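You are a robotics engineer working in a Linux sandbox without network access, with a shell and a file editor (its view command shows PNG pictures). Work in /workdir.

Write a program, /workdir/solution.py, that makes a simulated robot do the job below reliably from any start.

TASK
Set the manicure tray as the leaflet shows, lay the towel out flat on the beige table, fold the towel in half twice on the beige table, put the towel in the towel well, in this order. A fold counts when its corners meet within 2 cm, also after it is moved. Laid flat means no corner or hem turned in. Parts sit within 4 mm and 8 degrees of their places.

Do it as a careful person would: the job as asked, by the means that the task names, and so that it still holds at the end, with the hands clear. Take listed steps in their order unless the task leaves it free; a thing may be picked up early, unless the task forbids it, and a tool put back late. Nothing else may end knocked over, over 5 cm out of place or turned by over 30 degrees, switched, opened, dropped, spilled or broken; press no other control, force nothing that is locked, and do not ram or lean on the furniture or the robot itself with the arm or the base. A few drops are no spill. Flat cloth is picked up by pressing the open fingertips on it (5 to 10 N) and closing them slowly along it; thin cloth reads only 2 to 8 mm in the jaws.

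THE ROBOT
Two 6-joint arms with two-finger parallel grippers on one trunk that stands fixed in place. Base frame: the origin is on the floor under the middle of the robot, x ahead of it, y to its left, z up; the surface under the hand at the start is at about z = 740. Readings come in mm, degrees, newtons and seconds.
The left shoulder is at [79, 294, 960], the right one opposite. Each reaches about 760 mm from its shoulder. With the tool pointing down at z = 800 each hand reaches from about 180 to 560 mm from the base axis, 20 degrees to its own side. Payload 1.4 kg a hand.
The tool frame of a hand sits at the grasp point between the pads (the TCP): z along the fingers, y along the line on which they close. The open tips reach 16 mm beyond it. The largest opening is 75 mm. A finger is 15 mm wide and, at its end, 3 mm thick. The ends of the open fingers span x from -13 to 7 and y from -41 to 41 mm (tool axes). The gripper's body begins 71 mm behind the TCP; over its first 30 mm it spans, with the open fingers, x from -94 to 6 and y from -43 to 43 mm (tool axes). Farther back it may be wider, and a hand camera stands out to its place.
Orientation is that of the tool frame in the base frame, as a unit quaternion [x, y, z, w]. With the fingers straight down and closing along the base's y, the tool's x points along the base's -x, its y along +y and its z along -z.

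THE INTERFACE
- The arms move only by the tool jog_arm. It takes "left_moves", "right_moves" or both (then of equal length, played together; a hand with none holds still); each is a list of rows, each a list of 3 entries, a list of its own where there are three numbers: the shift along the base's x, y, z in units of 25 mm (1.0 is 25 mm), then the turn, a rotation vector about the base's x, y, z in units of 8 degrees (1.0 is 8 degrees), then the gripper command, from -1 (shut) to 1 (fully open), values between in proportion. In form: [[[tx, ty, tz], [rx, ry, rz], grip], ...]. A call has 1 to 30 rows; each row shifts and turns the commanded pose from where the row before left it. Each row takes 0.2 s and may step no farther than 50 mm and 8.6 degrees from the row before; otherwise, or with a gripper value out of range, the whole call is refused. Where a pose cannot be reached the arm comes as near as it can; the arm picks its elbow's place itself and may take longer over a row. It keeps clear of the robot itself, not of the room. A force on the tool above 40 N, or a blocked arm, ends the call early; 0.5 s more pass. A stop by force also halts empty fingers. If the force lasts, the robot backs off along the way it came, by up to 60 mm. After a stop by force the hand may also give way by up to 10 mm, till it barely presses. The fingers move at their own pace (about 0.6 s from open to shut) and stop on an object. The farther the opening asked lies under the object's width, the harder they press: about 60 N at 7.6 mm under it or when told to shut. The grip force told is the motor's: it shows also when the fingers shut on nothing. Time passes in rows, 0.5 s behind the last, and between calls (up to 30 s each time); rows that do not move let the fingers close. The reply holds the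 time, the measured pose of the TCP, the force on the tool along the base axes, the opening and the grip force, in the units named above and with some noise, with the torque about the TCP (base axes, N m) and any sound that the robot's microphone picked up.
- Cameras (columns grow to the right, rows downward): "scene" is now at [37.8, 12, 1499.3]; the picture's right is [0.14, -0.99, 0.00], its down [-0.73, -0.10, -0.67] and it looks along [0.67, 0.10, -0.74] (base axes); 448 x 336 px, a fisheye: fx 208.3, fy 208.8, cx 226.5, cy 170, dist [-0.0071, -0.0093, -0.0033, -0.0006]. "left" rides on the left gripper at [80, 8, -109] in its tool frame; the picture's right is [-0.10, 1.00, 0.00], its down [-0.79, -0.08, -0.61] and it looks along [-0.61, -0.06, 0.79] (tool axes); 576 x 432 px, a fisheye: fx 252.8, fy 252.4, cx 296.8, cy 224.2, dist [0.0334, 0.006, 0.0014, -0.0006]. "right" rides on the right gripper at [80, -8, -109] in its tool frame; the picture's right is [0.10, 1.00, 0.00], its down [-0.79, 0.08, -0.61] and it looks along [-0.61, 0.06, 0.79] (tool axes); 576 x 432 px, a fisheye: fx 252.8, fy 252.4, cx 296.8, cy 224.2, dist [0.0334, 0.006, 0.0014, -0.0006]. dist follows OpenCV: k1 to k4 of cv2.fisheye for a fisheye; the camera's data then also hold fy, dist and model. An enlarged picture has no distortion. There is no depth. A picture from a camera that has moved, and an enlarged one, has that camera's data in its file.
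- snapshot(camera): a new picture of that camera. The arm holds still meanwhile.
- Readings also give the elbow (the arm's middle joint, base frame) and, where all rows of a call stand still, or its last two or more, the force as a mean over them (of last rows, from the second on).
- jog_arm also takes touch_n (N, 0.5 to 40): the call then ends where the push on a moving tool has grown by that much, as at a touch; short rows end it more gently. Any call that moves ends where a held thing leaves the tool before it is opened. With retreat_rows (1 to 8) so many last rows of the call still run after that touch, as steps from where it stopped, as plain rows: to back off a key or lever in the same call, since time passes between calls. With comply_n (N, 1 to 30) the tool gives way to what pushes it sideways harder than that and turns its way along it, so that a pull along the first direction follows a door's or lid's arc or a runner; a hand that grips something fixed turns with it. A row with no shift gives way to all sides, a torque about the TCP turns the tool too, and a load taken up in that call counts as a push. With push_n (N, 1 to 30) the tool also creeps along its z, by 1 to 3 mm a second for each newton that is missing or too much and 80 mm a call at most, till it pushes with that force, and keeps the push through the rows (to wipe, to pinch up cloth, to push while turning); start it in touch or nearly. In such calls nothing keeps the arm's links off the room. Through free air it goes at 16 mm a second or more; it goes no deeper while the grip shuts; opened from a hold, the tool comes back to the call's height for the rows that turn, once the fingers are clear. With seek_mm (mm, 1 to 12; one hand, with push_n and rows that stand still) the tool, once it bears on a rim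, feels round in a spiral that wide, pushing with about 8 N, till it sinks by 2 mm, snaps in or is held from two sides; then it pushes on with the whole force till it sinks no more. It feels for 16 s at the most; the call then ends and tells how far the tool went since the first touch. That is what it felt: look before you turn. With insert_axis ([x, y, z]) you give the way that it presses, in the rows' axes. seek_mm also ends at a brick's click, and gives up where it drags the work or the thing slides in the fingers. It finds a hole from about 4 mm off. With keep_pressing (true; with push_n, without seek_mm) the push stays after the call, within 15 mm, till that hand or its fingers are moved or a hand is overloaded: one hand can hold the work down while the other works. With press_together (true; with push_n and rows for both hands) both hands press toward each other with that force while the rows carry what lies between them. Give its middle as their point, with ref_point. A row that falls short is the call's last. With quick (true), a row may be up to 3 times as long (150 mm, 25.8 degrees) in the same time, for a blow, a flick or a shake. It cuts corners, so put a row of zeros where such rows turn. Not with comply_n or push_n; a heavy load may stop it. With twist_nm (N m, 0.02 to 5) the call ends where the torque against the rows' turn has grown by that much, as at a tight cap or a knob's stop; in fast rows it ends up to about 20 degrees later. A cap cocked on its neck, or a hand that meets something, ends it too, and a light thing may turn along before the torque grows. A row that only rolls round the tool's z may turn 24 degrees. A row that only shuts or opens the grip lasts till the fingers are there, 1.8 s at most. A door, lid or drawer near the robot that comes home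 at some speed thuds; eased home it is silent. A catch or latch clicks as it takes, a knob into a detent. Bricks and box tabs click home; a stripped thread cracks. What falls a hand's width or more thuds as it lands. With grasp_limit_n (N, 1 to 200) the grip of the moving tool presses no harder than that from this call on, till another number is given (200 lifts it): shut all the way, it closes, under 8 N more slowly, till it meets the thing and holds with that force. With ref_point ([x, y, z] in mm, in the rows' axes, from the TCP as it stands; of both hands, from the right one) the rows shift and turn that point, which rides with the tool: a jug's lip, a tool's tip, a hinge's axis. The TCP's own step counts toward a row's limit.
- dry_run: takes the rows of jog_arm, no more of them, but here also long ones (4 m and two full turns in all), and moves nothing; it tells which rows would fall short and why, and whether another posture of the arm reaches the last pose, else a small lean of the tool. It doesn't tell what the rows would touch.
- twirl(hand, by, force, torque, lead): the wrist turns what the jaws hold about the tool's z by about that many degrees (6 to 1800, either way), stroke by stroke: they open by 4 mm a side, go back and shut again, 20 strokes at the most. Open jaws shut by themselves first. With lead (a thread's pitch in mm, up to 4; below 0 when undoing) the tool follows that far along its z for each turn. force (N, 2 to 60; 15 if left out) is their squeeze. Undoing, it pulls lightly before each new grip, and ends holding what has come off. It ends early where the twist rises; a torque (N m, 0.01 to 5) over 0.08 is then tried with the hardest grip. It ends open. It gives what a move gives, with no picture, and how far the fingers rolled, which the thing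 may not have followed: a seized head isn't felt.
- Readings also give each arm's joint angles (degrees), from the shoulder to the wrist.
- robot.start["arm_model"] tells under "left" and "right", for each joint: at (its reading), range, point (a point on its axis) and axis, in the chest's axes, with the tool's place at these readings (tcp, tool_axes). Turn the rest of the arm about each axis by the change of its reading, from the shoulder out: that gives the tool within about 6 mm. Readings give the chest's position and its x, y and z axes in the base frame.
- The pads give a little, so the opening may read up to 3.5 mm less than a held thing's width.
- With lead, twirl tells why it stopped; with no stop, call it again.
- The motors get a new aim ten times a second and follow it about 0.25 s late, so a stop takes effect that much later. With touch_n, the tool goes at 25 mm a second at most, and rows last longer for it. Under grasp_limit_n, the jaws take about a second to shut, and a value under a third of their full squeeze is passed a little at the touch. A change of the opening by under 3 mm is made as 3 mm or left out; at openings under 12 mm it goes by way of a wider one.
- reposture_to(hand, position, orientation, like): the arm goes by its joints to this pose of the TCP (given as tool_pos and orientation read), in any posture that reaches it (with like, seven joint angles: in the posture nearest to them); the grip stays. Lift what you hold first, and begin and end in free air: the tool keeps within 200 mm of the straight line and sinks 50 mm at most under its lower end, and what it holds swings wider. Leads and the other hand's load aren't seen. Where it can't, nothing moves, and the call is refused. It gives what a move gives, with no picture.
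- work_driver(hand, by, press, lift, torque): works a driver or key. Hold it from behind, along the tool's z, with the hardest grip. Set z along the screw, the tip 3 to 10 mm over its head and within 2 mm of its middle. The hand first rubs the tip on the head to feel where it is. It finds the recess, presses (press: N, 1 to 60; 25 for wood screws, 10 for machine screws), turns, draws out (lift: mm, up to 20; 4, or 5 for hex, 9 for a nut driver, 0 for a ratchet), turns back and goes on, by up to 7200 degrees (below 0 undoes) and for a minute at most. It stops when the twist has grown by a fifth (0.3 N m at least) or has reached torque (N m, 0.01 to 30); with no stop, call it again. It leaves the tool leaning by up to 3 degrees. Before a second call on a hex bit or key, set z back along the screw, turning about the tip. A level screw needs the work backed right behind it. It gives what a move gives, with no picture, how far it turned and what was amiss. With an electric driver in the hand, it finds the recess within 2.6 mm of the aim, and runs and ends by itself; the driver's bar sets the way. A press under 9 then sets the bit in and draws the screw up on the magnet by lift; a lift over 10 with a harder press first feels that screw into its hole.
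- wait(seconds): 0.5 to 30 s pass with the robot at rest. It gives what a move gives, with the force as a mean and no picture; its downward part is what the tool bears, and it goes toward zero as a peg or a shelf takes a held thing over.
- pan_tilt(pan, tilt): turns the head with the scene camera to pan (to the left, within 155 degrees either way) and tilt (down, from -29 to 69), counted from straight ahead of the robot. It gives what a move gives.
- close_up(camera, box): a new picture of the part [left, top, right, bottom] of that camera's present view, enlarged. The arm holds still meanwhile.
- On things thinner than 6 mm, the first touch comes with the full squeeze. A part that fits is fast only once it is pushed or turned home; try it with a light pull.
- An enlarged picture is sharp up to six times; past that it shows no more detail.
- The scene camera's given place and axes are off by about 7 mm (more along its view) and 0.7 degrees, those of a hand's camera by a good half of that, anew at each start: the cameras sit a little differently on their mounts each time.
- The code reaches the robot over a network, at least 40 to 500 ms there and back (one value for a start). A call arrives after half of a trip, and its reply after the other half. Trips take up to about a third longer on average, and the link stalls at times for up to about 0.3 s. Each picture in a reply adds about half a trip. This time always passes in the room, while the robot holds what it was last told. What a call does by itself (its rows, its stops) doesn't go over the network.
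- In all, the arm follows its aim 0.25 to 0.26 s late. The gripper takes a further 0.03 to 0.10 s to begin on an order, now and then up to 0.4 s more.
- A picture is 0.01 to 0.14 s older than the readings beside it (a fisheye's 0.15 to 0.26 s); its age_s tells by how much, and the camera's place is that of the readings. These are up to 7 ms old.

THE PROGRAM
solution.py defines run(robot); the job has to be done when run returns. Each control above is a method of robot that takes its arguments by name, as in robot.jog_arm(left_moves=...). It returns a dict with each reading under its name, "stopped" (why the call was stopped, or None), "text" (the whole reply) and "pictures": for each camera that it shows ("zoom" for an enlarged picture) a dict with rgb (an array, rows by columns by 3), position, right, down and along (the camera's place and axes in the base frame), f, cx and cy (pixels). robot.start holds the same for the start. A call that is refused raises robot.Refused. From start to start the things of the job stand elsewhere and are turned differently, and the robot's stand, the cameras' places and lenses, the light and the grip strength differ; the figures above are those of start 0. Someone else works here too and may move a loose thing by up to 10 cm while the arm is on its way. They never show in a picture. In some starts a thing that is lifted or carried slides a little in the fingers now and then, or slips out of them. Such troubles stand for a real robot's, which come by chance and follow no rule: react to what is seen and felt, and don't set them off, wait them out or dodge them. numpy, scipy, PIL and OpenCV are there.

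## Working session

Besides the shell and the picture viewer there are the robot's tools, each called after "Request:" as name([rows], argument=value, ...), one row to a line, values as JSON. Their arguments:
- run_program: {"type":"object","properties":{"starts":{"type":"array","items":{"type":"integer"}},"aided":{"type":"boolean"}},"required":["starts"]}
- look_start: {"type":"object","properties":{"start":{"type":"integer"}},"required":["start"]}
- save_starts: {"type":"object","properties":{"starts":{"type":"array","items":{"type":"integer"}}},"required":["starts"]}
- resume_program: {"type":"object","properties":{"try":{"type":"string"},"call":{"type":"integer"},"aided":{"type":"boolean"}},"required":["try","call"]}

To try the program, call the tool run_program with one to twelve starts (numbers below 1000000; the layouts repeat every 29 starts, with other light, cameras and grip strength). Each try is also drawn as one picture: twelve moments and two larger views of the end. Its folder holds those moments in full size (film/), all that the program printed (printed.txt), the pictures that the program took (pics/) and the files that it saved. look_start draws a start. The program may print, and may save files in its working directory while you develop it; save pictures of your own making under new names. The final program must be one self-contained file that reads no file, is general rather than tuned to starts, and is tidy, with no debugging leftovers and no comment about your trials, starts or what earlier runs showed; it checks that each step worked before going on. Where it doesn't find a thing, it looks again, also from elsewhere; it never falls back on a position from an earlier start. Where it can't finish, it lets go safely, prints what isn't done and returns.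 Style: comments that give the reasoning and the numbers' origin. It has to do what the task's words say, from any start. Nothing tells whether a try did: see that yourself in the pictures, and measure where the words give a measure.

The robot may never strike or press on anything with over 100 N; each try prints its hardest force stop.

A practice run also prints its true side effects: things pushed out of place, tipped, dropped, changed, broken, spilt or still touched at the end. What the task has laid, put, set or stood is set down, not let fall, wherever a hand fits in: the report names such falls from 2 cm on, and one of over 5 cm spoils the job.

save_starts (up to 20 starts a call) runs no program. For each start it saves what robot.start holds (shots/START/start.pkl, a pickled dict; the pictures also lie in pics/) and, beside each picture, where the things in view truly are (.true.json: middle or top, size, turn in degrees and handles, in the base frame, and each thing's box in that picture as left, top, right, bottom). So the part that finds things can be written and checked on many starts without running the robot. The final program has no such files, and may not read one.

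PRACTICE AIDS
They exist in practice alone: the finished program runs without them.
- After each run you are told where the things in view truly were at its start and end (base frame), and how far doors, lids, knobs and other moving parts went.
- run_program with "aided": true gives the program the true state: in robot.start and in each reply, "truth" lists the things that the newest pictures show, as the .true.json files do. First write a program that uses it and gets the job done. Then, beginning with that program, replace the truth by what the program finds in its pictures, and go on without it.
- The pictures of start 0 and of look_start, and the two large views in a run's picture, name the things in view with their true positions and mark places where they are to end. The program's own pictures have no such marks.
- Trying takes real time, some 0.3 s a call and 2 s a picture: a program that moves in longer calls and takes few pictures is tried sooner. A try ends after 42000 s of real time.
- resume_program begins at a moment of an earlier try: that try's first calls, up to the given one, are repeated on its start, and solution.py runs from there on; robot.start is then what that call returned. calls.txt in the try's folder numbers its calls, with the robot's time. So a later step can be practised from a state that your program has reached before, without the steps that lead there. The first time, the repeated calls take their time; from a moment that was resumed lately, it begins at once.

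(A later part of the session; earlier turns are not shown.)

```bash
cd /workdir && cat src/j_set.py
```

```text
ORDER = ("cleanser", "lotion", "file", "block", "jar", "cup", "pot", "pusher")      # the leaflet's steps 2 to 5
HOLE_DEPTH = TRAY_TOP - TRAY_FLOOR
PAD = np.array([-2.0, 0.0, 4.0])                # where a part's axis crosses the pads (tool axes)
SQUEEZE = 22                                    # newtons: firm on the heaviest bottle, and no harm to plastic


class Grasps:
    """The ways to hold a shape, as tool poses in its own axes, by kind and by turn.

    The pads close across its axis, the hand leaning from it by some angle. The turns
    of one kind look alike, so it may be taken with one of them and set down with another."""

    def __init__(self, shape):
        self.turns = np.arange(0, 360, 15 if shape.depth is None else 90 if shape.depth == 1 else 180)
        side, lean, height = combinations((0, 90) if len(self.turns) == 2 else (0,),
                                          (-55, -45, -30, -15, 0, 15, 30, 42, 52, 62, 75, 90), shape.grips)
        self.R = rz(side[:, None] + self.turns) @ (ry(-lean) @ DOWN_TOOL)[:, None]
        self.p = height[:, None, None] * UP - self.R @ PAD
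        self.width = 2 * np.where(side, *shape.half)
        # The hand backs off till its tips are past the top or the side, and a little more.
        cos, sin = np.cos(np.radians(lean)) + 1e-6, np.abs(np.sin(np.radians(lean))) + 1e-6
        self.back = np.maximum(np.minimum((shape.height - height) / cos + 12, (shape.half[0] + 8 * cos) / sin + 12) + 20, 48)
        # With a lean of 15 degrees the camera sees both the part's foot and the tray well.
        self.cost = 0.008 * (lean - 15) ** 2 + 0.25 * side + 0.1 * np.abs(height - shape.height / 2)


class Move:
    """A planned way to take a part: the tool's pose, the jaws' room on each side, and where the part is to go."""

    def __init__(self, cost, arm=None, part=None, pose=None, width=0.0, room=0.0, back=0.0, goal=None):
        self.cost, self.arm, self.part, self.pose, self.width, self.room, self.back, self.goal = cost, arm, part, pose, width, room, back, goal

    def hover(self):
        return self.pose[0] - self.back * self.pose[1][:, 2], self.pose[1]


class Setting:
    """Puts the parts in their holes."""

    def __init__(self, rig):
        self.rig, self.room, self.finder = rig, rig.room, Finder(rig)
        self.held = None                        # the part in the hand, in the tool's axes

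    def hole(self, name, tray=None):
        R, p = tray or tray_pose(self.rig.tray)
        return Thing(SHAPES[name], p + R @ at(HOLES[name], TRAY_FLOOR), R)

    def is_set(self, name):
        part = self.finder.parts.get(name)
        return bool(part) and np.linalg.norm(part.p - self.hole(name).p) < 6 and part.tilt < 7

    def filled(self):
        return [name for name in ORDER if self.is_set(name)]

    def follow_tray(self):
        """Looks whether the tray has been moved; what stands in it has then gone along."""
        rig, filled = self.rig, self.filled()
        place = tray_place(rig.find_tray(filled))
        if (np.abs(wrap(place - rig.tray)) > [3.0, 3.0, 1.0]).any():
            rig.set_tray(place)
            for name in filled:
                self.finder.note(name, self.hole(name))

    def rate(self, arm, name, p, R, opening, back, most):
        """Tool poses round a part, raised by up to most mm till the tips clear what is under them, and their costs."""
        tips = p[:, None] + np.transpose(combinations([-9, 6], np.r_[-1, -0.6, 0.6, 1] * (opening / 2 + 3), [TIP])) @ np.swapaxes(R, 1, 2)
        rise = np.maximum((self.room.floor(tips, 2.0) + 1.5 - tips[..., 2]).max(1), 0)
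        p, cost, away = p + rise[:, None] * UP, 1.5 * rise + 999 * (rise > most), back[:, None] * R[..., 2]
        for k, point in enumerate((p, p - away / 2, p - away, p + 45 * UP)):
            joints = arm.inverse(point, R)
            cost[arm.margin(joints) < 3] = 999
            some = cost < 300
            if some.any():
                gaps, shapes = self.room.gaps_to_things(arm, joints[some], opening, (name,) + LOW_THINGS)
                gaps = np.minimum(gaps, gaps_between(shapes, self.room.other_arm(arm)))
                low = (shapes[0][0][..., 2] - shapes[1] - self.room.floor(shapes[0][0], 2.0)).min(1)
                cost[some] += (strain(arm, joints[some]) + 0.12 * np.clip(18 - gaps, 0, None) ** 2) * (1, 0.3, 0.3, 0.3)[k]
                cost[some] += 999 * ((gaps < 2.5) | (low < 1))
        return p, cost

    def rate_grasps(self, arm, name, part, room, most):
        grasps = Grasps(part.shape)
        p, R = part.p + grasps.p @ part.R.T, part.R @ grasps.R
        p, cost = self.rate(arm, name, p.reshape(-1, 3), R.reshape(-1, 3, 3), grasps.width.max() + 2 * room,
                            np.repeat(grasps.back, len(grasps.turns)), most)
        return p.reshape(grasps.p.shape), R, cost.reshape(grasps.p.shape[:2])

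    def plan(self, name, part, goal, arms):
        """The best way for one of these arms to take the part so that it can also set it down at goal."""
        shape, best = part.shape, Move(300.0)
        grasps, parts = Grasps(shape), [part]
        if shape.depth is None:
            across = unit(np.cross(UP, part.R[:, 2])) if part.tilt > 3 else unit(np.cross(part.R[:, 2], [1, 0, 0]))
            parts = [Thing(shape, part.p, np.c_[np.cross(across, part.R[:, 2]), across, part.R[:, 2]])]
        elif shape.depth == 1 and part.tilt > 45:
            parts.append(Thing(shape, part.at(shape.height), part.R @ rx(180)))
        for arm in arms:
            setting = grasps.cost + self.rate_grasps(arm, name, goal, 5.0, 6.0 if goal.tilt < 45 else 14.0)[2].min(1) + 20 * (arm.hand == "left")
            for part, room in ((part, room) for part in parts for room in (9.0, 5.0) if setting.min() + 4 * (9 - room) < best.cost):
                p, R, cost = self.rate_grasps(arm, name, part, room, 14.0)
                cost += setting[:, None] + 4 * (9 - room) + 0.1 * np.abs(arm.inverse(p, R) - arm.joints()).max(-1)
                k = np.unravel_index(cost.argmin(), cost.shape)
                if cost[k] < best.cost:
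                    best = Move(cost[k], arm, part, (p[k], R[k]), grasps.width[k[0]], room, grasps.back[k[0]], goal)
        return best

    def stops(self, name):
        """Places in the empty towel well where a part can be stood, or laid, to be taken anew."""
        shape, (R, p) = SHAPES[name], tray_pose(self.rig.tray)
        spots = [p + R @ at(WELL_CENTRE + [u, 0], TRAY_FLOOR) for u in (-45, 45)]
        stood = [Thing(shape, spot, rz(turn)) for spot in spots for turn in (0, 45)[:1 + (shape.depth == 1)] if shape.half.min() > 10]
        middle = p + R @ at(WELL_CENTRE, TRAY_FLOOR + shape.half[1])
        return stood + [Thing(shape, middle - axes[:, 2] * shape.height / 2, axes) for axes in rz(np.arange(0, 360, 45)) @ ry(90) @ rz(90)]

    def choose(self, name):
        """The best next move for a part: into its hole, or else to a stop from where it can go there."""
        part, hole, arms = self.finder.parts[name], self.hole(name), list(self.rig.arms.values())[::-1]
        best = self.plan(name, part, hole, arms)
        least = best.cost
        for stop in self.stops(name):
            # Setting down and taking anew is a risk of its own, the more so for a part that can roll.
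            detour = 80 + 50 * (stop.tilt > 45)
            first = self.plan(name, part, stop, arms) if detour < least else best
            if first.cost + detour < least:
                total = first.cost + detour + self.plan(name, stop, hole, arms).cost
                least, best = min((least, best), (total, first), key=lambda choice: choice[0])
        if not best.arm:
            raise Trouble("no hand can get at the %s" % name)
        return best

    def look_again(self, arm, name):
        """Refits the part and its neighbours from the hand, which makes up for the arm's own errors there."""
        finder, sight = self.finder, self.finder.hand_sight(arm)
        for other, part in list(finder.parts.items()):
            if other == name or part and not self.is_set(other) and np.linalg.norm(part.middle - finder.parts[name].middle) < 110:
                found = finder.refitted(part, [finder.closer(arm, sight, part) if other == name else sight])
                if found.quality > SEEN:
                    finder.note(other, found)
                elif other == name:
                    finder.note(name, None)
                    raise Trouble("the %s is no longer there" % name)
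        return finder.parts[name]

    def pick(self, name, move):
        arm, shape = move.arm, SHAPES[name]
        for _ in range(3):
            hover = arm.inverse(*move.hover())
            wide = next((mm for mm in (75.0, 55.0) if mm > move.width + 18 and self.room.gaps(arm, [hover], mm)[0] > 10), move.width + 2 * move.room)
            self.room.travel(arm, hover, wide, then=[arm.inverse(*move.pose)])
            arm.jaws(wide)
            move = self.plan(name, self.look_again(arm, name), move.goal, [arm])
            if not move.arm:
                raise Trouble("the hand cannot get at the %s" % name)
            if (np.array(pose_gap(arm.pose(), move.hover())) < (15, 8)).all():
                break
        else:
            raise Trouble("the %s looks different from each side" % name)
        p, R = move.pose
        arm.through([move.hover()], opening=move.width + 2 * move.room, still=2)
        arm.through([(p - (move.back - 12) * R[:, 2], R)], step=10.0)
        arm.settle(p - (move.back - 12) * R[:, 2], R, mm=1.2, tries=3)
        arm.through([(p - 5 * R[:, 2], R)], step=8.0)
        arm.settle(p, R, mm=1.0, tries=3)
        if abs(arm.jaws(0, rows=6, grasp_limit_n=SQUEEZE) - move.width + 1.5) > 4 or arm.opening < EMPTY:
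            self.release(arm, move.width + 2 * move.room, move.back)
            self.finder.note(name, None)
            raise Trouble("the jaws did not close on the %s" % name)
        # Closing has moved the part into the plane between the pads.
        p, R = arm.pose()
        axes, middle = R.T @ move.part.R, (move.part.middle - p) @ R * [1, 0, 1]
        axes = rot(np.cross(axes[:, 2], unit(axes[:, 2] * [1, 0, 1]))) @ axes
        self.hold(arm, Thing(shape, middle - axes[:, 2] * shape.height / 2, axes))
        self.finder.note(name, None)
        arm.through([(p + 45 * UP, R)], step=9.0, still=2)

    def hold(self, arm, held):
        radius = np.linalg.norm(held.shape.half) if held.shape.depth else held.shape.half[0]
        self.held = held
        arm.load = np.array([np.r_[held.at(z), radius + 1] for z in np.linspace(0.6 * radius, held.shape.height - 0.6 * radius, 6)])

    def see_held(self, arm):
        """Measures how the part sits in the fingers, where it may have slid; returns the wide sight."""
        (p, R), held, sight = arm.pose(), self.held, self.finder.hand_sight(arm)
        part = Thing(held.shape, p + R @ held.p, R @ held.R)
        close, prior = self.finder.closer(arm, sight, part), spread(R, (4, 1.5, 4), (1.2, 6, 1.2))
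        found = part.fitted([close], prior, (6, 4, 2, 1.5, 1.5))
        if found.quality < 0.45:
            guesses = [Thing(part.shape, p + turn @ (part.p - p), turn @ part.R) for turn in R @ ry(np.arange(-40, 41, 10)) @ R.T]
            grid = np.transpose(combinations(np.arange(-16, 17, 4), [0], np.arange(-16, 29, 4))) @ R.T
            found = max(found, self.finder.best_of(guesses, [sight], grid, 2.5, prior, 3), key=lambda thing: thing.quality)
        if found.quality > SEEN:
            self.hold(arm, Thing(part.shape, (found.p - p) @ R, R.T @ found.R))
        return sight

    def tool_for(self, goal, turn):
        R = goal.R @ rz(turn) @ self.held.R.T
        return goal.p - R @ self.held.p, R

    def release(self, arm, opening, back):
        self.held, arm.load = None, np.zeros((0, 4))
        arm.jaws(opening, rows=4, grasp_limit_n=200)
        p, R = arm.pose()
        arm.through([(p - back * R[:, 2], R)], step=9.0, still=2)

    def put(self, name, move, goal):
        """Brings the held part to goal, its hole or a stop, and lets go there."""
        arm, turns, opening = move.arm, Grasps(goal.shape).turns, move.width + 10
        in_hole = np.linalg.norm(goal.p - self.hole(name).p) < 1
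        self.see_held(arm)
        load, arm.load = arm.load, np.zeros((0, 4))
        p, R = self.tool_for(goal, turns)
        raised, cost = self.rate(arm, name, p, R, opening, np.full(len(turns), move.back), 9.0 if in_hole else 17.0)
        k, arm.load = (cost + 0.05 * np.abs(arm.inverse(p, R) - arm.joints()).max(1)).argmin(), load
        if cost[k] > 300:
            raise NoWay("the %s cannot be set down as it is held" % name)
        # Where the fingertips would meet the tray first, the part is let go those few mm above its floor.
        p, R, short = p[k], R[k], raised[k, 2] - p[k, 2]
        self.room.travel(arm, arm.inverse(p + 45 * UP, R), step=25.0, then=[arm.inverse(p, R)])
        for tries in range(4):
            for rise in (HOLE_DEPTH + 12, HOLE_DEPTH + 5)[:1 + in_hole]:
                arm.through([(p + rise * UP, R)], step=8.0, still=3)
                sight = self.see_held(arm)
                if in_hole:
                    goal = self.hole(name, self.see_tray(sight, name))
                p, R = self.tool_for(goal, turns[k])
            arm.settle(p + (HOLE_DEPTH + 2) * UP, R, mm=0.7)
            if self.lower(arm, p + (short or -1) * UP, R):
                break
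        else:
            arm.through([(p + 45 * UP, R)], step=8.0)
            raise NoWay("the %s does not go down into its place" % name)
        self.release(arm, opening, move.back)
        self.finder.note(name, goal)
        self.look_again(arm, name)

    def see_tray(self, sight, name):
        """The tray's axes and origin as this hand sees them."""
        fit = fit_tray(sight.view, self.rig.tray, self.filled() + [name], near=True)
        if fit.count < 40 or fit.share < 0.45:
            raise Trouble("the tray is not where it was")
        return sight.view.R @ fit.R, sight.view.p + sight.view.R @ fit.t

    def lower(self, arm, p, R):
        """Lowers the tool to this pose, pushing a little if it stays short; tells whether it got there."""
        way = arm.commands(arm.solve(line([arm.pose(), (p, R)], 3.0)))
        drive({arm: (way + way[-1:] * 2, [arm.grip] * (len(way) + 2))})
        for newtons in (2, 5):
            if arm.pose()[0][2] - p[2] > 3:
                drive({arm: ([way[-1] + arm.pressing([0, 0, -newtons])] * 2, [arm.grip] * 2)})
        return arm.pose()[0][2] - p[2] < 5

    def put_back(self, name, move):
        """After a mishap: sets down what is still held where it came from, or else in the well."""
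        arm = move.arm
        if arm.opening > max(EMPTY, move.width - 8):
            for goal in [move.part] + self.stops(name):
                with contextlib.suppress(Trouble):
                    return self.held and self.put(name, move, goal)
        if self.held:
            self.held, arm.load = None, np.zeros((0, 4))
            arm.jaws(75, rows=4, grasp_limit_n=200)

    def set_part(self, name):
        """Tells whether the part stands in its hole after at most eight goes."""
        for _ in range(8):
            move = None
            try:
                self.rig.rest_both()
                self.follow_tray()
                if name in self.finder.survey([other for other in ORDER if not self.is_set(other)]):
                    raise Trouble("the %s is nowhere to be seen" % name)
                if not self.is_set(name):
                    move = self.choose(name)
                    self.pick(name, move)
                    self.put(name, move, move.goal)
            except Trouble as trouble:
                print("Tray:", trouble)
                if self.held:
                    self.put_back(name, move)
            if self.is_set(name):
                return True
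        return False
```

```bash
cd /workdir && cat src/a_geom.py src/b_cam.py src/c_edges.py src/d_tray.py
```

```text
import contextlib
import math
import re
import time

import cv2
import numpy as np
from scipy import ndimage, optimize, spatial
from scipy.sparse import csgraph
from scipy.spatial.transform import Rotation

TABLE_Z = 740.0
UP = np.array([0.0, 0.0, 1.0])
DOWN_TOOL = np.diag([-1.0, 1.0, -1.0])      # fingers down, closing along the base's y


def unit(v):
    v = np.asarray(v, float)
    return v / (np.linalg.norm(v) + 1e-12)


def at(xy, z):
    return np.array([xy[0], xy[1], z], float)


def direction(v):
    return np.degrees(np.arctan2(v[..., 1], v[..., 0]))


def left_of(v):
    return np.array([-v[1], v[0]])


def rot(vec):
    """Rotation matrix of a rotation vector in radians."""
    return cv2.Rodrigues(np.asarray(vec, float).reshape(3, 1))[0]


def rotvec(R):
    return Rotation.from_matrix(R).as_rotvec()


def about(axis, deg):
    """Rotation matrices about a base axis, for one angle or an array of them."""
    c, s = np.cos(np.radians(deg)), np.sin(np.radians(deg))
    R, i, j = np.zeros(np.shape(deg) + (3, 3)), (axis + 1) % 3, (axis + 2) % 3
    R[..., axis, axis], R[..., i, i], R[..., j, j], R[..., j, i], R[..., i, j] = 1.0, c, c, s, -s
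    return R


def rx(deg):
    return about(0, deg)


def ry(deg):
    return about(1, deg)


def rz(deg):
    return about(2, deg)


def combinations(*values):
    """Every combination of the given values, as one array for each."""
    return [grid.ravel() for grid in np.meshgrid(*values, indexing="ij")]


def wrap(deg, period=360.0):
    return (deg + period / 2) % period - period / 2


def tool_R(yaw=0.0, pitch=0.0, roll=0.0):
    """Tool axes: fingers down, tipped outward by pitch and sideways by roll, then turned by yaw."""
    return rz(yaw) @ ry(np.negative(pitch)) @ rx(roll) @ DOWN_TOOL


# Link lengths and joint ranges are those of robot.start["arm_model"], moved to
# the posture in which the upper arm stands upright and the tool points down.
SIDE = {"left": 1.0, "right": -1.0}
UPPER_ARM = 264.0
FOREARM = np.array([245.0, 0.0, 60.0])
WRIST_DROP = 74.0
TCP_FROM_WRIST = np.array([44.0, 0.0, 166.3])
JOINT_LOW = np.array([-148.0, -88.0, -88.0, -178.0, -88.0, -118.0])
JOINT_HIGH = np.array([148.0, 118.0, 85.0, -2.0, 88.0, 118.0])


def forward(hand, q, links=False):
    """The tool's place and axes at six angles about the base's own axes (or at many such sets)."""
    R = rz(q[..., 0])
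    shoulder = np.array([60.0, 300.0 * SIDE[hand], 960.0]) + R[..., 0] * 20.0
    R = R @ ry(q[..., 1])
    elbow = shoulder + R[..., 2] * UPPER_ARM
    R = R @ ry(q[..., 2])
    pitch_joint = elbow + R @ FOREARM
    R = R @ ry(q[..., 3])
    wrist, outward = pitch_joint - R[..., 2] * WRIST_DROP, R[..., 0]
    R = R @ rx(q[..., 4]) @ rz(q[..., 5]) @ DOWN_TOOL
    p = wrist + R @ TCP_FROM_WRIST
    return (p, R, (shoulder, elbow, pitch_joint, wrist, outward)) if links else (p, R)


def inverse(hand, p, R):
    """Joint angles (elbow up) for tool poses. One out of reach gives a straight elbow."""
    w = p - R @ TCP_FROM_WRIST - np.array([60.0, 300.0 * SIDE[hand], 960.0])
    q1 = np.arctan2(w[..., 1], w[..., 0])
    M = rz(-np.degrees(q1)) @ R @ DOWN_TOOL
    q5 = np.arcsin(np.clip(-M[..., 1, 2], -1, 1))
    pitch = np.arctan2(M[..., 0, 2], M[..., 2, 2])
    q6 = np.arctan2(M[..., 1, 0], M[..., 1, 1])
    r = np.hypot(w[..., 0], w[..., 1]) - 20.0 + WRIST_DROP * np.sin(pitch)
    z = w[..., 2] + WRIST_DROP * np.cos(pitch)
    fore = math.hypot(FOREARM[0], FOREARM[2])
    c = np.clip((r * r + z * z - UPPER_ARM ** 2 - fore ** 2) / (2 * UPPER_ARM * fore), -1, 1)
    bend = np.arccos(c)
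    q2 = np.arctan2(r, z) - np.arctan2(fore * np.sin(bend), UPPER_ARM + fore * c)
    q3 = bend - math.atan2(FOREARM[0], FOREARM[2])
    return np.degrees(np.stack([q1, q2, q3, pitch - q2 - q3, q5, q6], -1))


def joint_margin(q):
    """Degrees to the nearest joint limit; a nearly straight elbow counts as one."""
    bend = q[..., 2] + math.degrees(math.atan2(FOREARM[0], FOREARM[2]))
    return np.minimum(np.minimum(q - JOINT_LOW, JOINT_HIGH - q).min(-1), (bend - 14.0) / 2)


class View:
    """One picture with its camera: maps between pixels and the base frame."""

    def __init__(self, pic):
        self.rgb = np.asarray(pic["rgb"])
        self.p = np.array(pic["position"], float)
        u, _, vt = np.linalg.svd(np.column_stack([pic["right"], pic["down"], pic["along"]]))
        self.R = u @ vt
        self.f = np.array([pic["f"], pic.get("fy", pic["f"])], float)
        self.c = np.array([pic["cx"], pic["cy"]], float)
        self.dist = np.array(pic["dist"], float) if pic.get("model") == "fisheye" else None

    def _bend(self, theta):
        t2, k = theta * theta, self.dist
        return theta * (1 + t2 * (k[0] + t2 * (k[1] + t2 * (k[2] + t2 * k[3]))))

    def pixels(self, X):
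        """Pixels of points given in the camera's own axes."""
        if self.dist is None:
            return X[..., :2] / np.maximum(X[..., 2:], 1e-3) * self.f + self.c
        r = np.hypot(X[..., 0], X[..., 1]) + 1e-9
        theta = np.minimum(np.arctan2(r, X[..., 2]), 1.6)
        return X[..., :2] * (self._bend(theta) / r)[..., None] * self.f + self.c

    def project(self, P):
        return self.pixels((np.asarray(P, float) - self.p) @ self.R)

    def own_rays(self, px):
        m = (np.asarray(px, float) - self.c) / self.f
        r = np.linalg.norm(m, axis=-1, keepdims=True) + 1e-9
        theta = np.arctan(r) if self.dist is None else r.copy()
        if self.dist is not None:
            for _ in range(8):
                theta = np.minimum(theta + r - self._bend(theta), 1.6)
        return np.concatenate([m / r * np.sin(theta), np.cos(theta)], -1)

    def rays(self, px):
        return self.own_rays(px) @ self.R.T

    def on_plane(self, px, z):
        d = self.rays(px)
        return self.p + d * ((z - self.p[2]) / np.minimum(d[..., 2], -1e-3))[..., None]

    def inside(self, px, border=2):
        h, w = self.rgb.shape[:2]
        return ((px[..., 0] >= border) & (px[..., 0] <= w - 1 - border)
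                & (px[..., 1] >= border) & (px[..., 1] <= h - 1 - border))


def log_colour(rgb):
    """In log colour a change of light or of colour cast is only an offset."""
    return np.log(np.asarray(rgb, np.float32) + 6.0)


def sample(image, px):
    px = np.asarray(px, np.float32)
    flat = px.reshape(-1, 2)
    pad = -len(flat) % 256                     # cv2.remap takes no very long rows
    grid = np.vstack([flat, np.zeros((pad, 2), np.float32)]).reshape(-1, 256, 2)
    out = cv2.remap(image, grid, None, cv2.INTER_LINEAR, borderMode=cv2.BORDER_REPLICATE)
    return out.reshape(len(flat) + pad, -1)[:len(flat)].reshape(px.shape[:-1] + image.shape[2:])


def edge_normals(view, X, along, out):
    """Pixels and outward unit normals of edge points (all in the camera's axes)."""
    px = view.pixels(X)
    t = view.pixels(X + 0.3 * along) - px
    n = np.stack([t[:, 1], -t[:, 0]], 1)
    n /= np.linalg.norm(n, axis=1, keepdims=True) + 1e-9
    side = ((view.pixels(X + 0.3 * out) - px) * n).sum(1)
    return px, n * np.where(side < 0, -1, 1)[:, None]


def profiles(image, px, n, reach, step=0.5):
    """Colour along each normal, averaged over three lines side by side."""
    s = np.arange(-reach, reach + 0.01, step)
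    t = np.stack([-n[:, 1], n[:, 0]], 1)
    line = px[:, None] + s[None, :, None] * n[:, None]
    return s, sum(sample(image, line + k * t[:, None]) for k in (-1.0, 0.0, 1.0)) / 3


def best_peaks(s, score):
    """Place (finer than a step) and height of each row's highest inner peak."""
    peak = (score[:, 1:-1] >= score[:, :-2]) & (score[:, 1:-1] > score[:, 2:])
    k = np.where(peak, score[:, 1:-1], -1).argmax(1) + 1
    i = np.arange(len(k))
    a, b, c = score[i, k - 1], score[i, k], score[i, k + 1]
    shift = np.clip(0.5 * (a - c) / np.minimum(a - 2 * b + c, -1e-9), -0.5, 0.5)
    return s[k] + shift * (s[1] - s[0]), np.where(peak[i, k - 1], b, 0.0)


def robust_step(J, r, w, prior_info, prior_off, scale):
    """Gauss-Newton step with Cauchy weights, so that stray edges count little."""
    d = np.zeros(J.shape[1])
    for k in range(6):
        e = r - J @ d
        c = scale * (2.0 if k < 2 else 1.0)
        ww = w / (1 + (e / c) ** 2) ** 2
        H = J.T @ (J * ww[:, None])
        d = np.linalg.solve(H + prior_info, J.T @ (ww * r) - prior_info @ prior_off)
    return d, H, r - J @ d


def pose_jacobian(view, X, n, centre):
    """Change of the edges along their normals for a small shift and a turn about centre."""
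    px = view.pixels(X)
    g = np.stack([((view.pixels(X + 0.05 * e) - px) * n).sum(1) / 0.05 for e in np.eye(3)], 1)
    return np.hstack([g, np.cross(X - centre, g)])


# The tray in its own axes (origin on the table under its middle, the holes
# toward +y), measured in rectified close-ups: x, y, half width, half length
# (None for a round hole). Which part goes where is the leaflet's "from above".
TRAY_HALF = np.array([115.0, 155.0])
TRAY_TOP, TRAY_FLOOR = 24.0, 6.0
WELL_CENTRE, WELL_HALF = np.array([0.0, -62.0]), np.array([109.0, 87.0])
HOLES = {
    "lotion": (-82.0, 122.0, 19.0, None), "cleanser": (-18.0, 122.0, 16.0, None),
    "block": (38.0, 122.0, 13.7, 13.7), "file": (90.0, 122.0, 9.2, 3.2),
    "cup": (-76.0, 60.0, 24.5, None), "jar": (-10.0, 60.0, 21.0, None),
    "pot": (46.0, 60.0, 14.8, None), "pusher": (94.0, 60.0, 7.0, None)}


def outline(x, y, a, b, gap=4.0):
    """Points on a circle or a rectangle, with their outward directions."""
    if b is None:
        t = np.linspace(0, 2 * np.pi, int(2 * np.pi * a / gap) + 6, endpoint=False)
        n = np.stack([np.cos(t), np.sin(t)], 1)
        return np.array([x, y]) + a * n, n
    pts, out = [], []
    for nx, ny in ((1, 0), (-1, 0), (0, 1), (0, -1)):
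        half = b if nx else a
        k = int(2 * half / gap) + 1
        s = (np.arange(k) + 0.5) / k * 2 * (half - 1) - (half - 1)
        pts.append(np.array([x + nx * a, y + ny * b]) + s[:, None] * [abs(ny), abs(nx)])
        out.append(np.tile([nx, ny], (k, 1)))
    return np.vstack(pts), np.vstack(out).astype(float)


def tray_edges(eye, filled=()):
    """Edge points of the tray seen from eye (tray axes), outward directions, and
    whether each is on the outside (wood against table) or a rim (dark against lit)."""
    shapes = [outline(*h) for name, h in HOLES.items() if name not in filled]
    shapes.append(outline(*WELL_CENTRE, *WELL_HALF, gap=8.0))
    rims = sum(len(p) for p, _ in shapes)
    shapes.append(outline(0.0, 0.0, *TRAY_HALF, gap=8.0))
    p, n = np.vstack([p for p, _ in shapes]), np.vstack([n for _, n in shapes])
    outside = np.arange(len(p)) >= rims
    wall_in_view = outside & (((eye[:2] - p) * n).sum(1) > 0)
    return np.c_[p, np.where(wall_in_view, 0.0, TRAY_TOP)], np.c_[n, np.zeros(len(n))], outside


def warmth(log_rgb):
    return log_rgb[..., 0] - log_rgb[..., 2]


class TrayFit:
    """Pose of the tray in a camera's axes (X = R @ P + t), fitted to its edges."""

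    def __init__(self, view, R, t, filled=()):
        self.view, self.R, self.t, self.filled = view, R, t, filled
        self.image = cv2.GaussianBlur(log_colour(view.rgb), (0, 0), 0.6)
        top = np.array([[x, y, TRAY_TOP] for x in range(-100, 101, 10) for y in (-110, -60, -10, 92)])
        px = view.pixels(top @ R.T + t)
        colours = sample(self.image, px[view.inside(px)]) if view.inside(px).any() else np.zeros((1, 3))
        self.wood = np.percentile(warmth(colours), 70)
        self.share, self.count, self.info, self.rms = 0.0, 0, np.zeros((6, 6)), 9.0

    def _edges(self):
        P, N, outside = tray_edges(-self.R.T @ self.t, self.filled)
        X = P @ self.R.T + self.t
        px, n = edge_normals(self.view, X, np.cross(N, UP) @ self.R.T, N @ self.R.T)
        ok = self.view.inside(px, 4) & (X[:, 2] > 0.45 * np.linalg.norm(X, axis=1))
        return P[ok], X[ok], px[ok], n[ok], outside[ok]

    def _scores(self, px, n, outside, reach, width=2):
        s, c = profiles(self.image, px, n, reach + width * 0.5 + 0.5)
        inner, outer = c[:, :-2 * width], c[:, 2 * width:]
        d = outer - inner
        wood_in = warmth(inner) > self.wood - 0.27
        wood_out = warmth(outer) > self.wood - 0.27
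        lit = outer.mean(2) > 3.6
        # Steps of plain brightness: those of its logarithm peak on an edge's dark side.
        light = np.exp(c.mean(2))
        step = (light[:, 2 * width:] - light[:, :-2 * width]) / light.mean(1, keepdims=True)
        rim = step * (wood_in & wood_out & lit)
        side = np.minimum(-1.5 * warmth(d), 1.0) * (wood_in & lit & (np.abs(outer[..., 1] - outer[..., 0] + 0.1) < 0.25))
        return s[width:-width], np.where(outside[:, None], side, rim), wood_in | wood_out

    def search(self, degrees):
        """Coarse start: try turns of the camera, which is what the arm's readings miss most."""
        P, X, px, n, outside = self._edges()
        if len(P) < 30:
            return self
        blur = cv2.GaussianBlur(self.image, (0, 0), 2.0 * self.view.f[0] / 250)
        wood = cv2.erode((warmth(self.image) > self.wood - 0.45).astype(np.float32), np.ones((5, 5)))
        maps = [blur.mean(2), -1.5 * warmth(blur)]
        grad = [np.dstack([cv2.Sobel(m, cv2.CV_32F, 1, 0), cv2.Sobel(m, cv2.CV_32F, 0, 1)]) for m in maps]
        grad[0] *= wood[..., None]
        steps = np.arange(-degrees, degrees + 0.1, 0.75)
        best = -1e9
        for roll in np.arange(-degrees, degrees + 0.1, 2.0):
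            turns = np.array([rz(roll) @ rx(a) @ ry(b) for a in steps for b in steps])
            q = self.view.pixels(np.einsum("kij,nj->kni", turns, X[::2]))
            g = np.where(outside[::2, None], sample(grad[1], q), sample(grad[0], q))
            score = (np.clip((g * n[::2]).sum(2), -0.1, 0.4) * self.view.inside(q)).sum(1)
            if score.max() > best:
                best, turn = score.max(), turns[score.argmax()]
        self.R, self.t = turn @ self.R, turn @ self.t
        return self

    def refine(self, reaches=(9, 6, 4, 3, 2, 2), doubt=30.0):
        # The prior (doubt mm, and a fifth as many degrees) only holds what the edges leave open.
        prior = np.diag([1 / doubt ** 2] * 3 + [(300 / doubt) ** 2] * 3)
        moved = np.zeros(6)
        for reach in reaches:
            P, X, px, n, outside = self._edges()
            if len(P) < 30:
                return self
            s, score, woody = self._scores(px, n, outside, reach)
            off, strength = best_peaks(s, score * np.exp(-0.3 * (s / reach) ** 2))
            ok = strength > 0.07
            if ok.sum() < 25:
                return self
            J = pose_jacobian(self.view, X, n, np.zeros(3))
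            w = np.clip(strength[ok] / 0.25, 0, 1) * np.where(outside[ok], 0.5, 1.0)
            d, H, e = robust_step(J[ok], off[ok], w, prior, moved, max(1.0, reach / 2))
            moved += d
            self.R, self.t = rot(d[3:]) @ self.R, rot(d[3:]) @ self.t + d[:3]
        good = np.abs(e) < 1.0
        self.count, self.info = int(good.sum()), H
        self.share = self.count / max(1, woody.any(1).sum())
        self.rms = float(np.sqrt(np.mean(e[good] ** 2))) if good.any() else 9.0
        self.found = (P[ok], px[ok] + off[ok, None] * n[ok], n[ok], e, outside[ok])
        return self
```

```bash
cd /workdir && cat src/e_arm.py
```

```text
class Trouble(Exception):
    """A step did not work; the caller looks again and retries, or gives up."""


class NoWay(Trouble):
    """A move was not begun, because no clear way for it was found."""


def between(a, b, t):
    """The pose a fraction t of the way from pose a to pose b."""
    return a[0] + (b[0] - a[0]) * t, rot(rotvec(b[1] @ a[1].T) * t) @ a[1]


def pose_gap(a, b):
    cos = (np.sum(a[1] * b[1]) - 1) / 2
    return np.linalg.norm(b[0] - a[0]), math.degrees(math.acos(max(-1.0, min(1.0, cos))))


def line(poses, step, turn=6.0):
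    """Poses along straight lines through the given ones, one for each row of 0.2 s."""
    out = []
    for a, b in zip(poses[:-1], poses[1:]):
        mm, deg = pose_gap(a, b)
        n = int(max(mm / step, deg / turn)) + 1
        out += [between(a, b, (i + 1) / n) for i in range(n)]
    return out


def grip_for(opening):
    return float(np.clip(opening / 37.5 - 1, -1, 1))


# Friction leaves each joint about this many degrees behind its command, and each
# gives way like a spring of so many N m per radian; both were read off the arm.
FRICTION_LAG = np.array([0.25, 1.1, 0.9, 0.7, 0.85, 0.85])
STIFFNESS = np.array([80.0, 80.0, 80.0, 10.0, 10.0, 10.0])
EMPTY = 1.5                                     # jaws that read less than this hold nothing
TIP = 16.0                                      # the fingertips' reach beyond the TCP
# Corrections of an arm, all found anew from pictures of the tray: six joint zeros, their
# play and their sag (degrees), the shift (mm) and lean (degrees) of the arm's foot, and the
# shift and turn of the camera on its mount. Their usual values, and their spread:
CORRECTION_START = np.r_[np.zeros(6), -0.16, -0.08, -0.03, -0.02, -0.12, -0.08,
                         -0.1, 0.25, 0.35, -0.85, -0.5, 0.0, 0.0, 0.0, 0.0, 0.0, -1.0, np.zeros(6)]
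CORRECTION_SPREAD = np.r_[[3.0] * 6, [0.06] * 6, [0.3] * 6, [5.0] * 3, [0.4] * 2, [3.5] * 3, [0.35] * 3]


def corrected_joints(q, lean, fix):
    """True joint angles from those read: each joint sags in step with the weight's lever on it."""
    r = np.radians(q)
    pitch = r[1] + r[2] + r[3]
    lever = np.array([r[0], math.sin(r[1]), math.cos(r[1] + r[2]), math.sin(pitch), math.sin(r[4]) * math.cos(pitch),
                      math.sin(pitch) * math.sin(r[5]) + math.cos(pitch) * math.cos(r[5]) * math.sin(r[4])])
    return q + fix[:6] + fix[6:12] * lean + fix[12:18] * lever


def footing(hand, fix):
    """Turn and shift that take the arm's own frame to the frame of the table."""
    foot, R = np.array([60.0, 300.0 * SIDE[hand], 900.0]), rx(fix[21]) @ ry(fix[22])
    return R, foot + fix[18:21] - R @ foot


def drive(plans, **options):
    """Plays commanded joint angles and grips, {arm: (commands, grips)}, for one arm or both."""
    arms = list(plans)
    todo = [{arm: (forward(arm.hand, plans[arm][0][k]), float(plans[arm][1][k])) for arm in arms}
            for k in range(len(plans[arms[0]][0]))]
    while todo:
        steps, last = [], {arm: (arm.command, arm.grip) for arm in arms}
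        for step in todo:
            # A row may be 50 mm and 8.6 degrees long at the most.
            n = int(max(max(mm / 48.0, deg / 8.3) for mm, deg in (pose_gap(last[arm][0], step[arm][0]) for arm in arms))) + 1
            steps += [{arm: (between(last[arm][0], step[arm][0], (i + 1) / n), step[arm][1]) for arm in arms} for i in range(n)]
            last = step
        count = math.ceil(len(steps) / math.ceil(len(steps) / 30))
        moves = {arm.hand + "_moves": jog_rows(arm.command, [step[arm] for step in steps[:count]]) for arm in arms}
        reply = arms[0].robot.jog_arm(**moves, **options)
        for arm in arms:
            arm.command, arm.grip = steps[count - 1][arm]
            arm.read(reply)
        why = reply.get("stopped") or next((text for name, text in reply.items() if "out of reach" in name), None)
        if why:
            for arm in (arms[0], arms[0].other):
                arm.resume(reply)
            # Cloth that settles in the jaws ends a call just as a thing that falls out does.
            if "left the tool" not in why or min(arm.opening for arm in arms) < EMPTY:
                raise Trouble("the arm stopped: %s" % why)
            count = int(re.search(r"row (\d+)", why).group(1))
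        todo = steps[count:]


def allowed(ways):
    """Whether the robot's self-check passes these runs of true joint angles, {arm: joints}."""
    moves = {}
    for arm, joints in ways.items():
        picks = np.linspace(0, len(joints) - 1, min(len(joints), 30)).round().astype(int)
        moves[arm.hand + "_moves"] = jog_rows(arm.command, [(forward(arm.hand, arm.to_reading(joints[k])), arm.grip) for k in picks])
    try:
        return "would meet" not in arm.robot.dry_run(**moves)["text"]
    except arm.robot.Refused:
        return True


def jog_rows(pose, steps):
    rows = []
    for (p, R), grip in steps:
        rows.append([((p - pose[0]) / 25).tolist(), (np.degrees(rotvec(R @ pose[1].T)) / 8).tolist(), grip])
        pose = p, R
    return rows


class Arm:
    """Moves one arm through true poses, making up for its reading errors and its friction."""

    def __init__(self, robot, hand):
        self.robot, self.hand, self.other = robot, hand, None
        self.set_fix(CORRECTION_START.copy())
        self.grip = 1.0
        self.load = np.zeros((0, 4))            # spheres (tool axes, radius) over what it carries
        self.command = self._read_pose(robot.start)
        self.lead = np.zeros(6)                 # how far the command runs ahead of each joint
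        self.read(robot.start)
        view = View(robot.start["pictures"][hand])
        p, R = self.command
        self.mount = R.T @ (view.p - p), R.T @ view.R

    def set_fix(self, fix):
        self.fix, self.foot = fix, footing(self.hand, fix)

    def _read_pose(self, reply):
        return (np.array(reply[self.hand + "_tool_pos"], float),
                Rotation.from_quat(reply[self.hand + "_orientation"]).as_matrix())

    def read(self, reply):
        self.reply = {name: value for name, value in reply.items() if name.startswith(self.hand)}
        self.q = inverse(self.hand, *self._read_pose(reply))
        self.lag = inverse(self.hand, *self.command) - self.q
        self.opening = float(reply[self.hand + "_opening"])
        self.force = np.array(reply[self.hand + "_contact_force"], float)

    def resume(self, reply):
        """A stop of either arm leaves both commands unknown; gives the present pose as a new one."""
        self.command, self.lead = self._read_pose(reply), np.zeros(6)
        try:
            reply = self.robot.reposture_to(hand=self.hand, position=self.command[0].tolist(),
                                            orientation=list(reply[self.hand + "_orientation"]),
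                                            like=list(reply[self.hand + "_joint angles"]))
        except self.robot.Refused:
            pass
        self.read(reply)

    @property
    def lean(self):
        """Which way each joint's play is taken up, from -1 to 1."""
        return np.clip(self.lag / (0.6 * FRICTION_LAG), -1, 1)

    def joints(self):
        return corrected_joints(self.q, self.lean, self.fix)

    def forward(self, q):
        p, axes = forward(self.hand, np.asarray(q))
        return p @ self.foot[0].T + self.foot[1], self.foot[0] @ axes

    def inverse(self, p, axes):
        return inverse(self.hand, (p - self.foot[1]) @ self.foot[0], self.foot[0].T @ axes)

    def pose(self):
        return self.forward(self.joints())

    def heading(self, p):
        return math.degrees(math.atan2(p[1] - 300.0 * SIDE[self.hand], p[0] - 60.0))

    def camera_in_tool(self, fix=None):
        fix = self.fix if fix is None else fix
        return self.mount[0] + fix[23:26], rot(np.radians(fix[26:29])) @ self.mount[1]

    def to_reading(self, q_true, lean=0.0):
        return q_true - (corrected_joints(q_true, lean, self.fix) - q_true)

    def margin(self, q):
        """Degrees left to the nearest joint limit at true joint angles, less for poses out of reach."""
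        return joint_margin(q - self.fix[:6])

    def commands(self, joints, start=None):
        """Commands that lead each joint through true angles by most of its friction lag."""
        out, last = [], self.joints() if start is None else start
        for q in joints:
            moving = np.abs(q - last) > 0.04
            self.lead = np.where(moving, 0.8 * FRICTION_LAG * np.sign(q - last), self.lead)
            last = np.where(moving, q, last)
            out.append(np.clip(self.to_reading(q, self.lead / FRICTION_LAG) + self.lead, JOINT_LOW + [1, 1, 20, 1, 1, 1], JOINT_HIGH - 1))
        return out

    def play(self, joints, opening=None, still=1, **options):
        commands = self.commands(joints)
        commands += commands[-1:] * still
        drive({self: (commands, [self.grip if opening is None else grip_for(opening)] * len(commands))}, **options)

    def solve(self, poses):
        joints = self.inverse(*map(np.array, zip(*poses)))
        if self.margin(joints).min() < -2:
            raise NoWay("a pose on the way is out of reach")
        return list(joints)

    def through(self, poses, step=25.0, turn=6.0, opening=None, still=1, **options):
        """Straight lines from where the tool is through true poses; step is mm a row."""
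        self.play(self.solve(line([self.pose()] + list(poses), step, turn)), opening, still, **options)

    def curve(self, corners, step=35.0, start=None):
        """Joint angles on straight lines in joint space, easing in and out."""
        joints, last = [], self.joints() if start is None else start
        for q in corners:
            mm, deg = pose_gap(forward(self.hand, last), forward(self.hand, q))
            n = int(1.3 * max(mm / step, deg / 7.0, np.abs(q - last).max() / 8.0)) + 1
            joints += [last + (q - last) * (k - 0.08 * math.sin(2 * math.pi * k)) for k in np.arange(1, n + 1) / n]
            last = q
        return joints

    def swing(self, corners, opening=None, step=35.0):
        self.play(self.curve(corners, step), opening)

    def settle(self, p, R, mm=0.8, tries=5):
        """Brings the tool at rest to a true pose in free air, joint by joint."""
        want = self.solve([(p, R)])[0]
        for _ in range(tries):
            far, deg = pose_gap(self.pose(), (p, R))
            if far < mm and deg < 0.6 * mm:
                break
            miss = want - self.joints()
            # A joint that is already pulled the right way needs only the missing
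            # angle; one that has to turn back must cross its dead band first.
            pulled = self.lag * np.sign(miss) > 0.6 * FRICTION_LAG
            lead = np.where(pulled, self.lag, 0.8 * FRICTION_LAG * np.sign(miss))
            there = np.abs(miss) < np.array([0.05, 0.05, 0.06, 0.12, 0.15, 0.25])
            self.lead = np.where(there, 0.7 * self.lag, lead)
            drive({self: ([self.q + np.where(there, 0.0, miss) + self.lead] * 2, [self.grip] * 2)})
        return pose_gap(self.pose(), (p, R))[0]

    def pressing(self, force):
        """How far each joint's command must run ahead to push with this force at the fingertips."""
        q = self.joints()
        p, R = self.forward(q + np.vstack([np.zeros(6), 0.01 * np.eye(6)]))
        tips = p + R[..., 2] * TIP
        torque = (tips[1:] - tips[0]) @ np.asarray(force, float) / math.radians(0.01) / 1000
        return np.degrees(torque / STIFFNESS)

    def jaws(self, opening, rows=2, **options):
        """Sets the opening in mm while the arm holds still."""
        self.grip = grip_for(opening)
        still = [[[0, 0, 0], [0, 0, 0], self.grip]] * rows
        self.read(self.robot.jog_arm(**{self.hand + "_moves": still}, **options))
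        return self.opening

    def _placed(self, pic):
        view = View(pic)
        p, R = self.pose()
        mount_p, mount_R = self.camera_in_tool()
        view.p, view.R = p + R @ mount_p, R @ mount_R
        return view

    def look(self):
        """A picture from the hand's camera, with the camera's corrected place."""
        return self._placed(self.robot.snapshot(camera=self.hand)["pictures"][self.hand])

    def look_closely(self, view, points, border=12):
        """An enlarged picture of the part of a view that holds these points."""
        box = box_around(view, points, border, 96)
        return self._placed(self.robot.close_up(camera=self.hand, box=box)["pictures"]["zoom"])


def box_around(view, points, border, least):
    """A square box inside the picture; least is the side at which enlarging stays sharp."""
    px = view.project(points)
    low, high = px.min(0), px.max(0)
    size = np.array(view.rgb.shape[1::-1], float)
    half = min(max((high - low).max() / 2 + border, least / 2), size.min() / 2 - 1)
    middle = np.clip((low + high) / 2, half, size - half - 1)
    return [int(round(v)) for v in np.r_[middle - half, middle + half]]
```

```bash
cd /workdir && cat src/f_room.py
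```

```text
def hand_shape():
    """Spheres (x, y, z, radius; tool axes) over the shut gripper, and how each moves as it opens.

    A finger is a wedge: its back edge slants to x = -94 and it thickens from 3 to 33 mm."""
    spheres = []
    for z, back in ((16, -9), (8, -14), (-1, -21), (-10, -30), (-19, -40), (-28, -52), (-37, -70), (-46, -94), (-57, -94)):
        for x in np.linspace(back, 6, int((6 - back) / 13) + 2):
            spheres += [(x, side * y, z, 0, side) for y in (0, 3 + 0.4 * (16 - z)) for side in (-0.5, 0.5)]
    spheres = [(x, 2 * y, z, r, side) for x, y, z, r, side in spheres]
    spheres += [(x, y, -73, 14, 0) for x in (-82, -56, -30, -6) for y in (-33, -11, 11, 33)]       # rail
    spheres += [(-44, 0, z, 31, 0) for z in (-100, -130, -160)] + [(-82, 0, -100, 18, 0)]          # motors
    spheres += [(x, 0, -124, 12, 0) for x in (10, 35, 60)] + [(88, y, -120, 17, 0) for y in (-8, 8)]  # camera
    return np.array(spheres, float)


HAND_SHAPE = hand_shape()
LOW_THINGS = ("board", "file holder", "pusher holder", "tray")


def arm_shapes(arm, joints, opening):
    """Spheres over the hand, what it carries and the links, for each set of joint angles.

    The centres come twice: where they truly are, and where the robot reads them to be."""
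    own = np.vstack([HAND_SHAPE[:, :3] + HAND_SHAPE[:, 4:] * [0, opening, 0], arm.load[:, :3]])
    both = np.array([joints, np.subtract(joints, arm.fix[:6])])
    p, R, (shoulder, elbow, joint, wrist, outward) = forward(arm.hand, both, links=True)
    links = [wrist + 35 * outward, wrist + 62 * outward, joint, joint + 45 * outward, (shoulder + 2 * elbow) / 3]
    links += [elbow + t * (joint - elbow) for t in (0.0, 0.2, 0.4, 0.6, 0.8)]
    centres = np.concatenate([own @ np.swapaxes(R, -1, -2) + p[..., None, :], np.stack(links, -2)], -2)
    centres[0] = centres[0] @ arm.foot[0].T + arm.foot[1]
    return centres, np.r_[HAND_SHAPE[:, 3], arm.load[:, 3], 36, 36, 44, 36, 44, 52, 48, 44, 42, 42]


def gaps_to(solids, centres, radii):
    gaps, middles = np.full(len(centres), 999.0), centres[:, :len(HAND_SHAPE)].mean(1)
    for solid in solids:
        # The whole hand lies within 170 mm of its middle; farther things can only meet the links.
        near = solid.distance(middles) < 230
        gaps = np.minimum(gaps, (solid.distance(centres[:, -10:]) - radii[-10:]).min(1))
        if near.any():
            gaps[near] = np.minimum(gaps[near], (solid.distance(centres[near]) - radii).min(1))
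    return gaps


def gaps_between(shapes, other):
    """Gaps from many postures of one arm to one of the other, less 10 mm for their sway.

    The robot's self-check keeps a hand some 20 to 30 mm farther off the other arm's links."""
    def coarse(centres, radii):
        # Every fifth of the fingers' points will do for this.
        some = (radii > 0) | (np.arange(len(radii)) % 5 == 0)
        return centres[..., some, :], (radii + np.r_[np.zeros(len(radii) - 10), [16] * 5, [26] * 5])[some]

    (own, radii), (far, far_radii) = coarse(*shapes), coarse(*other)
    apart = [(spatial.distance.cdist(a.reshape(-1, 3), b) - far_radii).min(1) for a, b in zip(own, far)]
    return (np.min(apart, 0).reshape(-1, len(radii)) - radii).min(1) - 10


def nearness(gaps):
    """Cost of coming near things; under 6 mm it outweighs all else."""
    return 0.04 * np.clip(25 - gaps, 0, None) ** 2 + 1000 * (gaps < 6)


def strain(arm, joints):
    """Cost of coming near the joints' limits."""
    return 0.15 * np.clip(10 - arm.margin(np.asarray(joints)), 0, None) ** 2


class Solid:
    """A box, or a cylinder about its own z, that the arms keep clear of."""

    def __init__(self, centre, R, half, cylinder=False):
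        self.centre, self.R, self.half, self.cylinder = np.array(centre, float), R, np.array(half, float), cylinder

    def distance(self, points):
        d = np.abs((points - self.centre) @ self.R)
        if self.cylinder:
            d = np.stack([np.hypot(d[..., 0], d[..., 1]) - self.half[0], d[..., 2] - self.half[2]], -1)
        else:
            d = d - self.half
        return np.linalg.norm(np.maximum(d, 0), axis=-1) + np.minimum(d.max(-1), 0)


def upright_box(low, high):
    return Solid((np.array(low) + high) / 2, np.eye(3), (np.array(high) - low) / 2)


class Room:
    """What stands around the arms, and ways between it."""

    def __init__(self, arms):
        self.arms = arms
        self.solids = {}
        self.caution = 0.0
        # The robot's own beam, mast and arm feet, as far as its self-check keeps an arm off them.
        self.body = [upright_box([-100, -440, 745], [163, 440, 856]), Solid([10, 0, 1200], np.eye(3), [63, 63, 400], True)]
        self.body += [Solid([60, 300 * side, 920], np.eye(3), [60, 60, 75], True) for side in SIDE.values()]

    @contextlib.contextmanager
    def careful(self, mm):
        """Meanwhile every gap counts as so much less; for ways that the self-check has refused."""
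        self.caution = mm
        try:
            yield
        finally:
            self.caution = 0.0

    def floor(self, points, margin):
        """Height of the table, or of the low things on it, under these points; edges count margin mm wider."""
        height = np.full(points.shape[:-1], TABLE_Z)
        for name in LOW_THINGS:
            if name in self.solids:
                solid = self.solids[name]
                own = (points[..., :2] - solid.centre[:2]) @ solid.R[:2, :2]
                height[(np.abs(own) < solid.half[:2] + margin).all(-1)] = solid.centre[2] + solid.half[2]
                if name == "tray":
                    height[(np.abs(own - WELL_CENTRE) < WELL_HALF - margin).all(-1)] = TABLE_Z + TRAY_FLOOR
        return height

    def other_arm(self, arm):
        centres, radii = arm_shapes(arm.other, [arm.other.joints()], arm.other.opening)
        return centres[:, 0], radii

    def gaps(self, arm, joints, opening, skip=()):
        """For each set of joint angles the least distance to anything, the other arm included."""
        gaps, shapes = self.gaps_to_things(arm, joints, opening, skip)
        return np.minimum(gaps, gaps_between(shapes, self.other_arm(arm)) - self.caution)

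    def gaps_to_things(self, arm, joints, opening, skip=()):
        (centres, read), radii = shapes = arm_shapes(arm, joints, opening)
        # The fingertips have to work near the table, so there the gap counts from their
        # own level: it is only asked that the rest of the hand stays higher up.
        slack = np.zeros(len(radii))
        slack[:len(HAND_SHAPE)] = np.clip(HAND_SHAPE[:, 2] + 40, 0, 56) * 0.5
        slack[len(HAND_SHAPE):len(HAND_SHAPE) + len(arm.load)] = 30
        # The self-check goes by the joints' readings, not by their true angles.
        return np.min([(centres[..., 2] - radii + slack).min(1) - TABLE_Z,
                       gaps_to([solid for name, solid in self.solids.items() if name not in skip], centres, radii) - self.caution / 3,
                       gaps_to(self.body, centres, radii) + 12, gaps_to(self.body, read, radii) - 4 - self.caution], 0), shapes

    def route(self, arm, goal, opening, start=None, skip=(), keep=25.0):
        """Corners in joint space of a short way to goal that keeps so many mm off things.

        The shortest way through a set of likely and random postures is tried leg by leg."""
        start = arm.joints() if start is None else start
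        ends = self.gaps(arm, [start, goal], opening, skip)
        ends_p = arm.forward([start, goal])[0]

        def clear(joints):
            away = np.linalg.norm(arm.forward(joints)[0][:, None] - ends_p, axis=2)
            need = np.minimum(keep, (np.minimum(ends, 12.0) - 3.0 + 0.1 * away).min(1))
            return self.gaps(arm, joints, opening, skip) >= need

        def raised(q, mm):
            p, R = arm.forward(q)
            for lean in (0, 15, 30):
                heading = rz(arm.heading(p))
                up = arm.inverse(p + mm * UP, heading @ ry(-lean) @ heading.T @ R)
                if arm.margin(up) > 2:
                    return up
            return q

        if clear(arm.curve([goal], 25.0, start)).all():
            return [goal]
        rng = np.random.default_rng(0)
        vias = [raised(q, mm) for q in (start, (start + goal) / 2, goal) for mm in (40, 90, 160)]
        vias += [np.array([q[0], -10, -5, -20, 0, q[5]]) for q in (start, goal)]
        vias += [start + (goal - start) * rng.uniform() + rng.normal(0, 0.3 + k / 70, 6) * [20, 20, 20, 25, 20, 40]
                 - [0, 12, 0, 0, 0, 0] for k in range(90)]
        vias += [arm.inverse(p + rng.normal(0, 50, 3) + 50 * UP, R) for p, R in map(arm.forward, (start, goal)) for _ in range(25)]
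        vias = np.array(vias)[arm.margin(np.array(vias)) > 2]
        nodes = np.vstack([start, goal, vias[clear(vias)]])
        cost = spatial.distance.squareform(spatial.distance.pdist(nodes * [1, 1, 1, 0.6, 0.6, 0.3]) + 8.0)
        tried = set()
        for _ in range(60):
            before = csgraph.dijkstra(cost, indices=1, return_predecessors=True)[1]
            if before[0] < 0:
                break
            way = [0]
            while way[-1] != 1:
                way.append(before[way[-1]])
            for a, b in zip(way[:-1], way[1:]):
                if (a, b) not in tried and not clear(arm.curve([nodes[b]], 25.0, nodes[a])).all():
                    cost[a, b] = cost[b, a] = 0.0
                    break
                tried.add((a, b))
            else:
                return list(nodes[way[1:]])
        if keep < 25:
            raise NoWay("no clear way for the %s arm" % arm.hand)
        first, last = (self.way_out(arm, q, opening, skip) for q in (start, goal))
        return first[1:] + self.route(arm, last[-1], opening, first[-1], skip, 12.0) + last[-2::-1]

    def way_out(self, arm, q, opening, skip):
        """Small steps out of a tight place, each to where the arm is freest."""
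        rng, way, gap = np.random.default_rng(0), [q], self.gaps(arm, [q], opening, skip)[0]
        for _ in range(14):
            tries = np.array([t for t in way[-1] + rng.normal(0, 1, (60, 6)) * [1.2, 1.5, 2, 3, 3, 4] if arm.margin(t) > 0] or way[-1:])
            gaps = self.gaps(arm, tries, opening, skip)
            if gap > 50 or gaps.max() <= gap:
                break
            way, gap = way + [tries[gaps.argmax()]], gaps.max()
        return way

    def travel(self, arm, goal, opening=None, step=35.0, skip=(), then=()):
        """Goes to goal on a way that the self-check passes, as it must the joint angles that then follow."""
        for caution in (0.0, 12.0, 30.0):
            with self.careful(caution):
                corners = self.route(arm, goal, max(arm.opening, opening or 0.0), skip=skip)
            if allowed({arm: arm.curve(corners, step) + list(then)}):
                return arm.swing(corners, opening, step)
        raise NoWay("the %s arm would meet the robot itself" % arm.hand)
```

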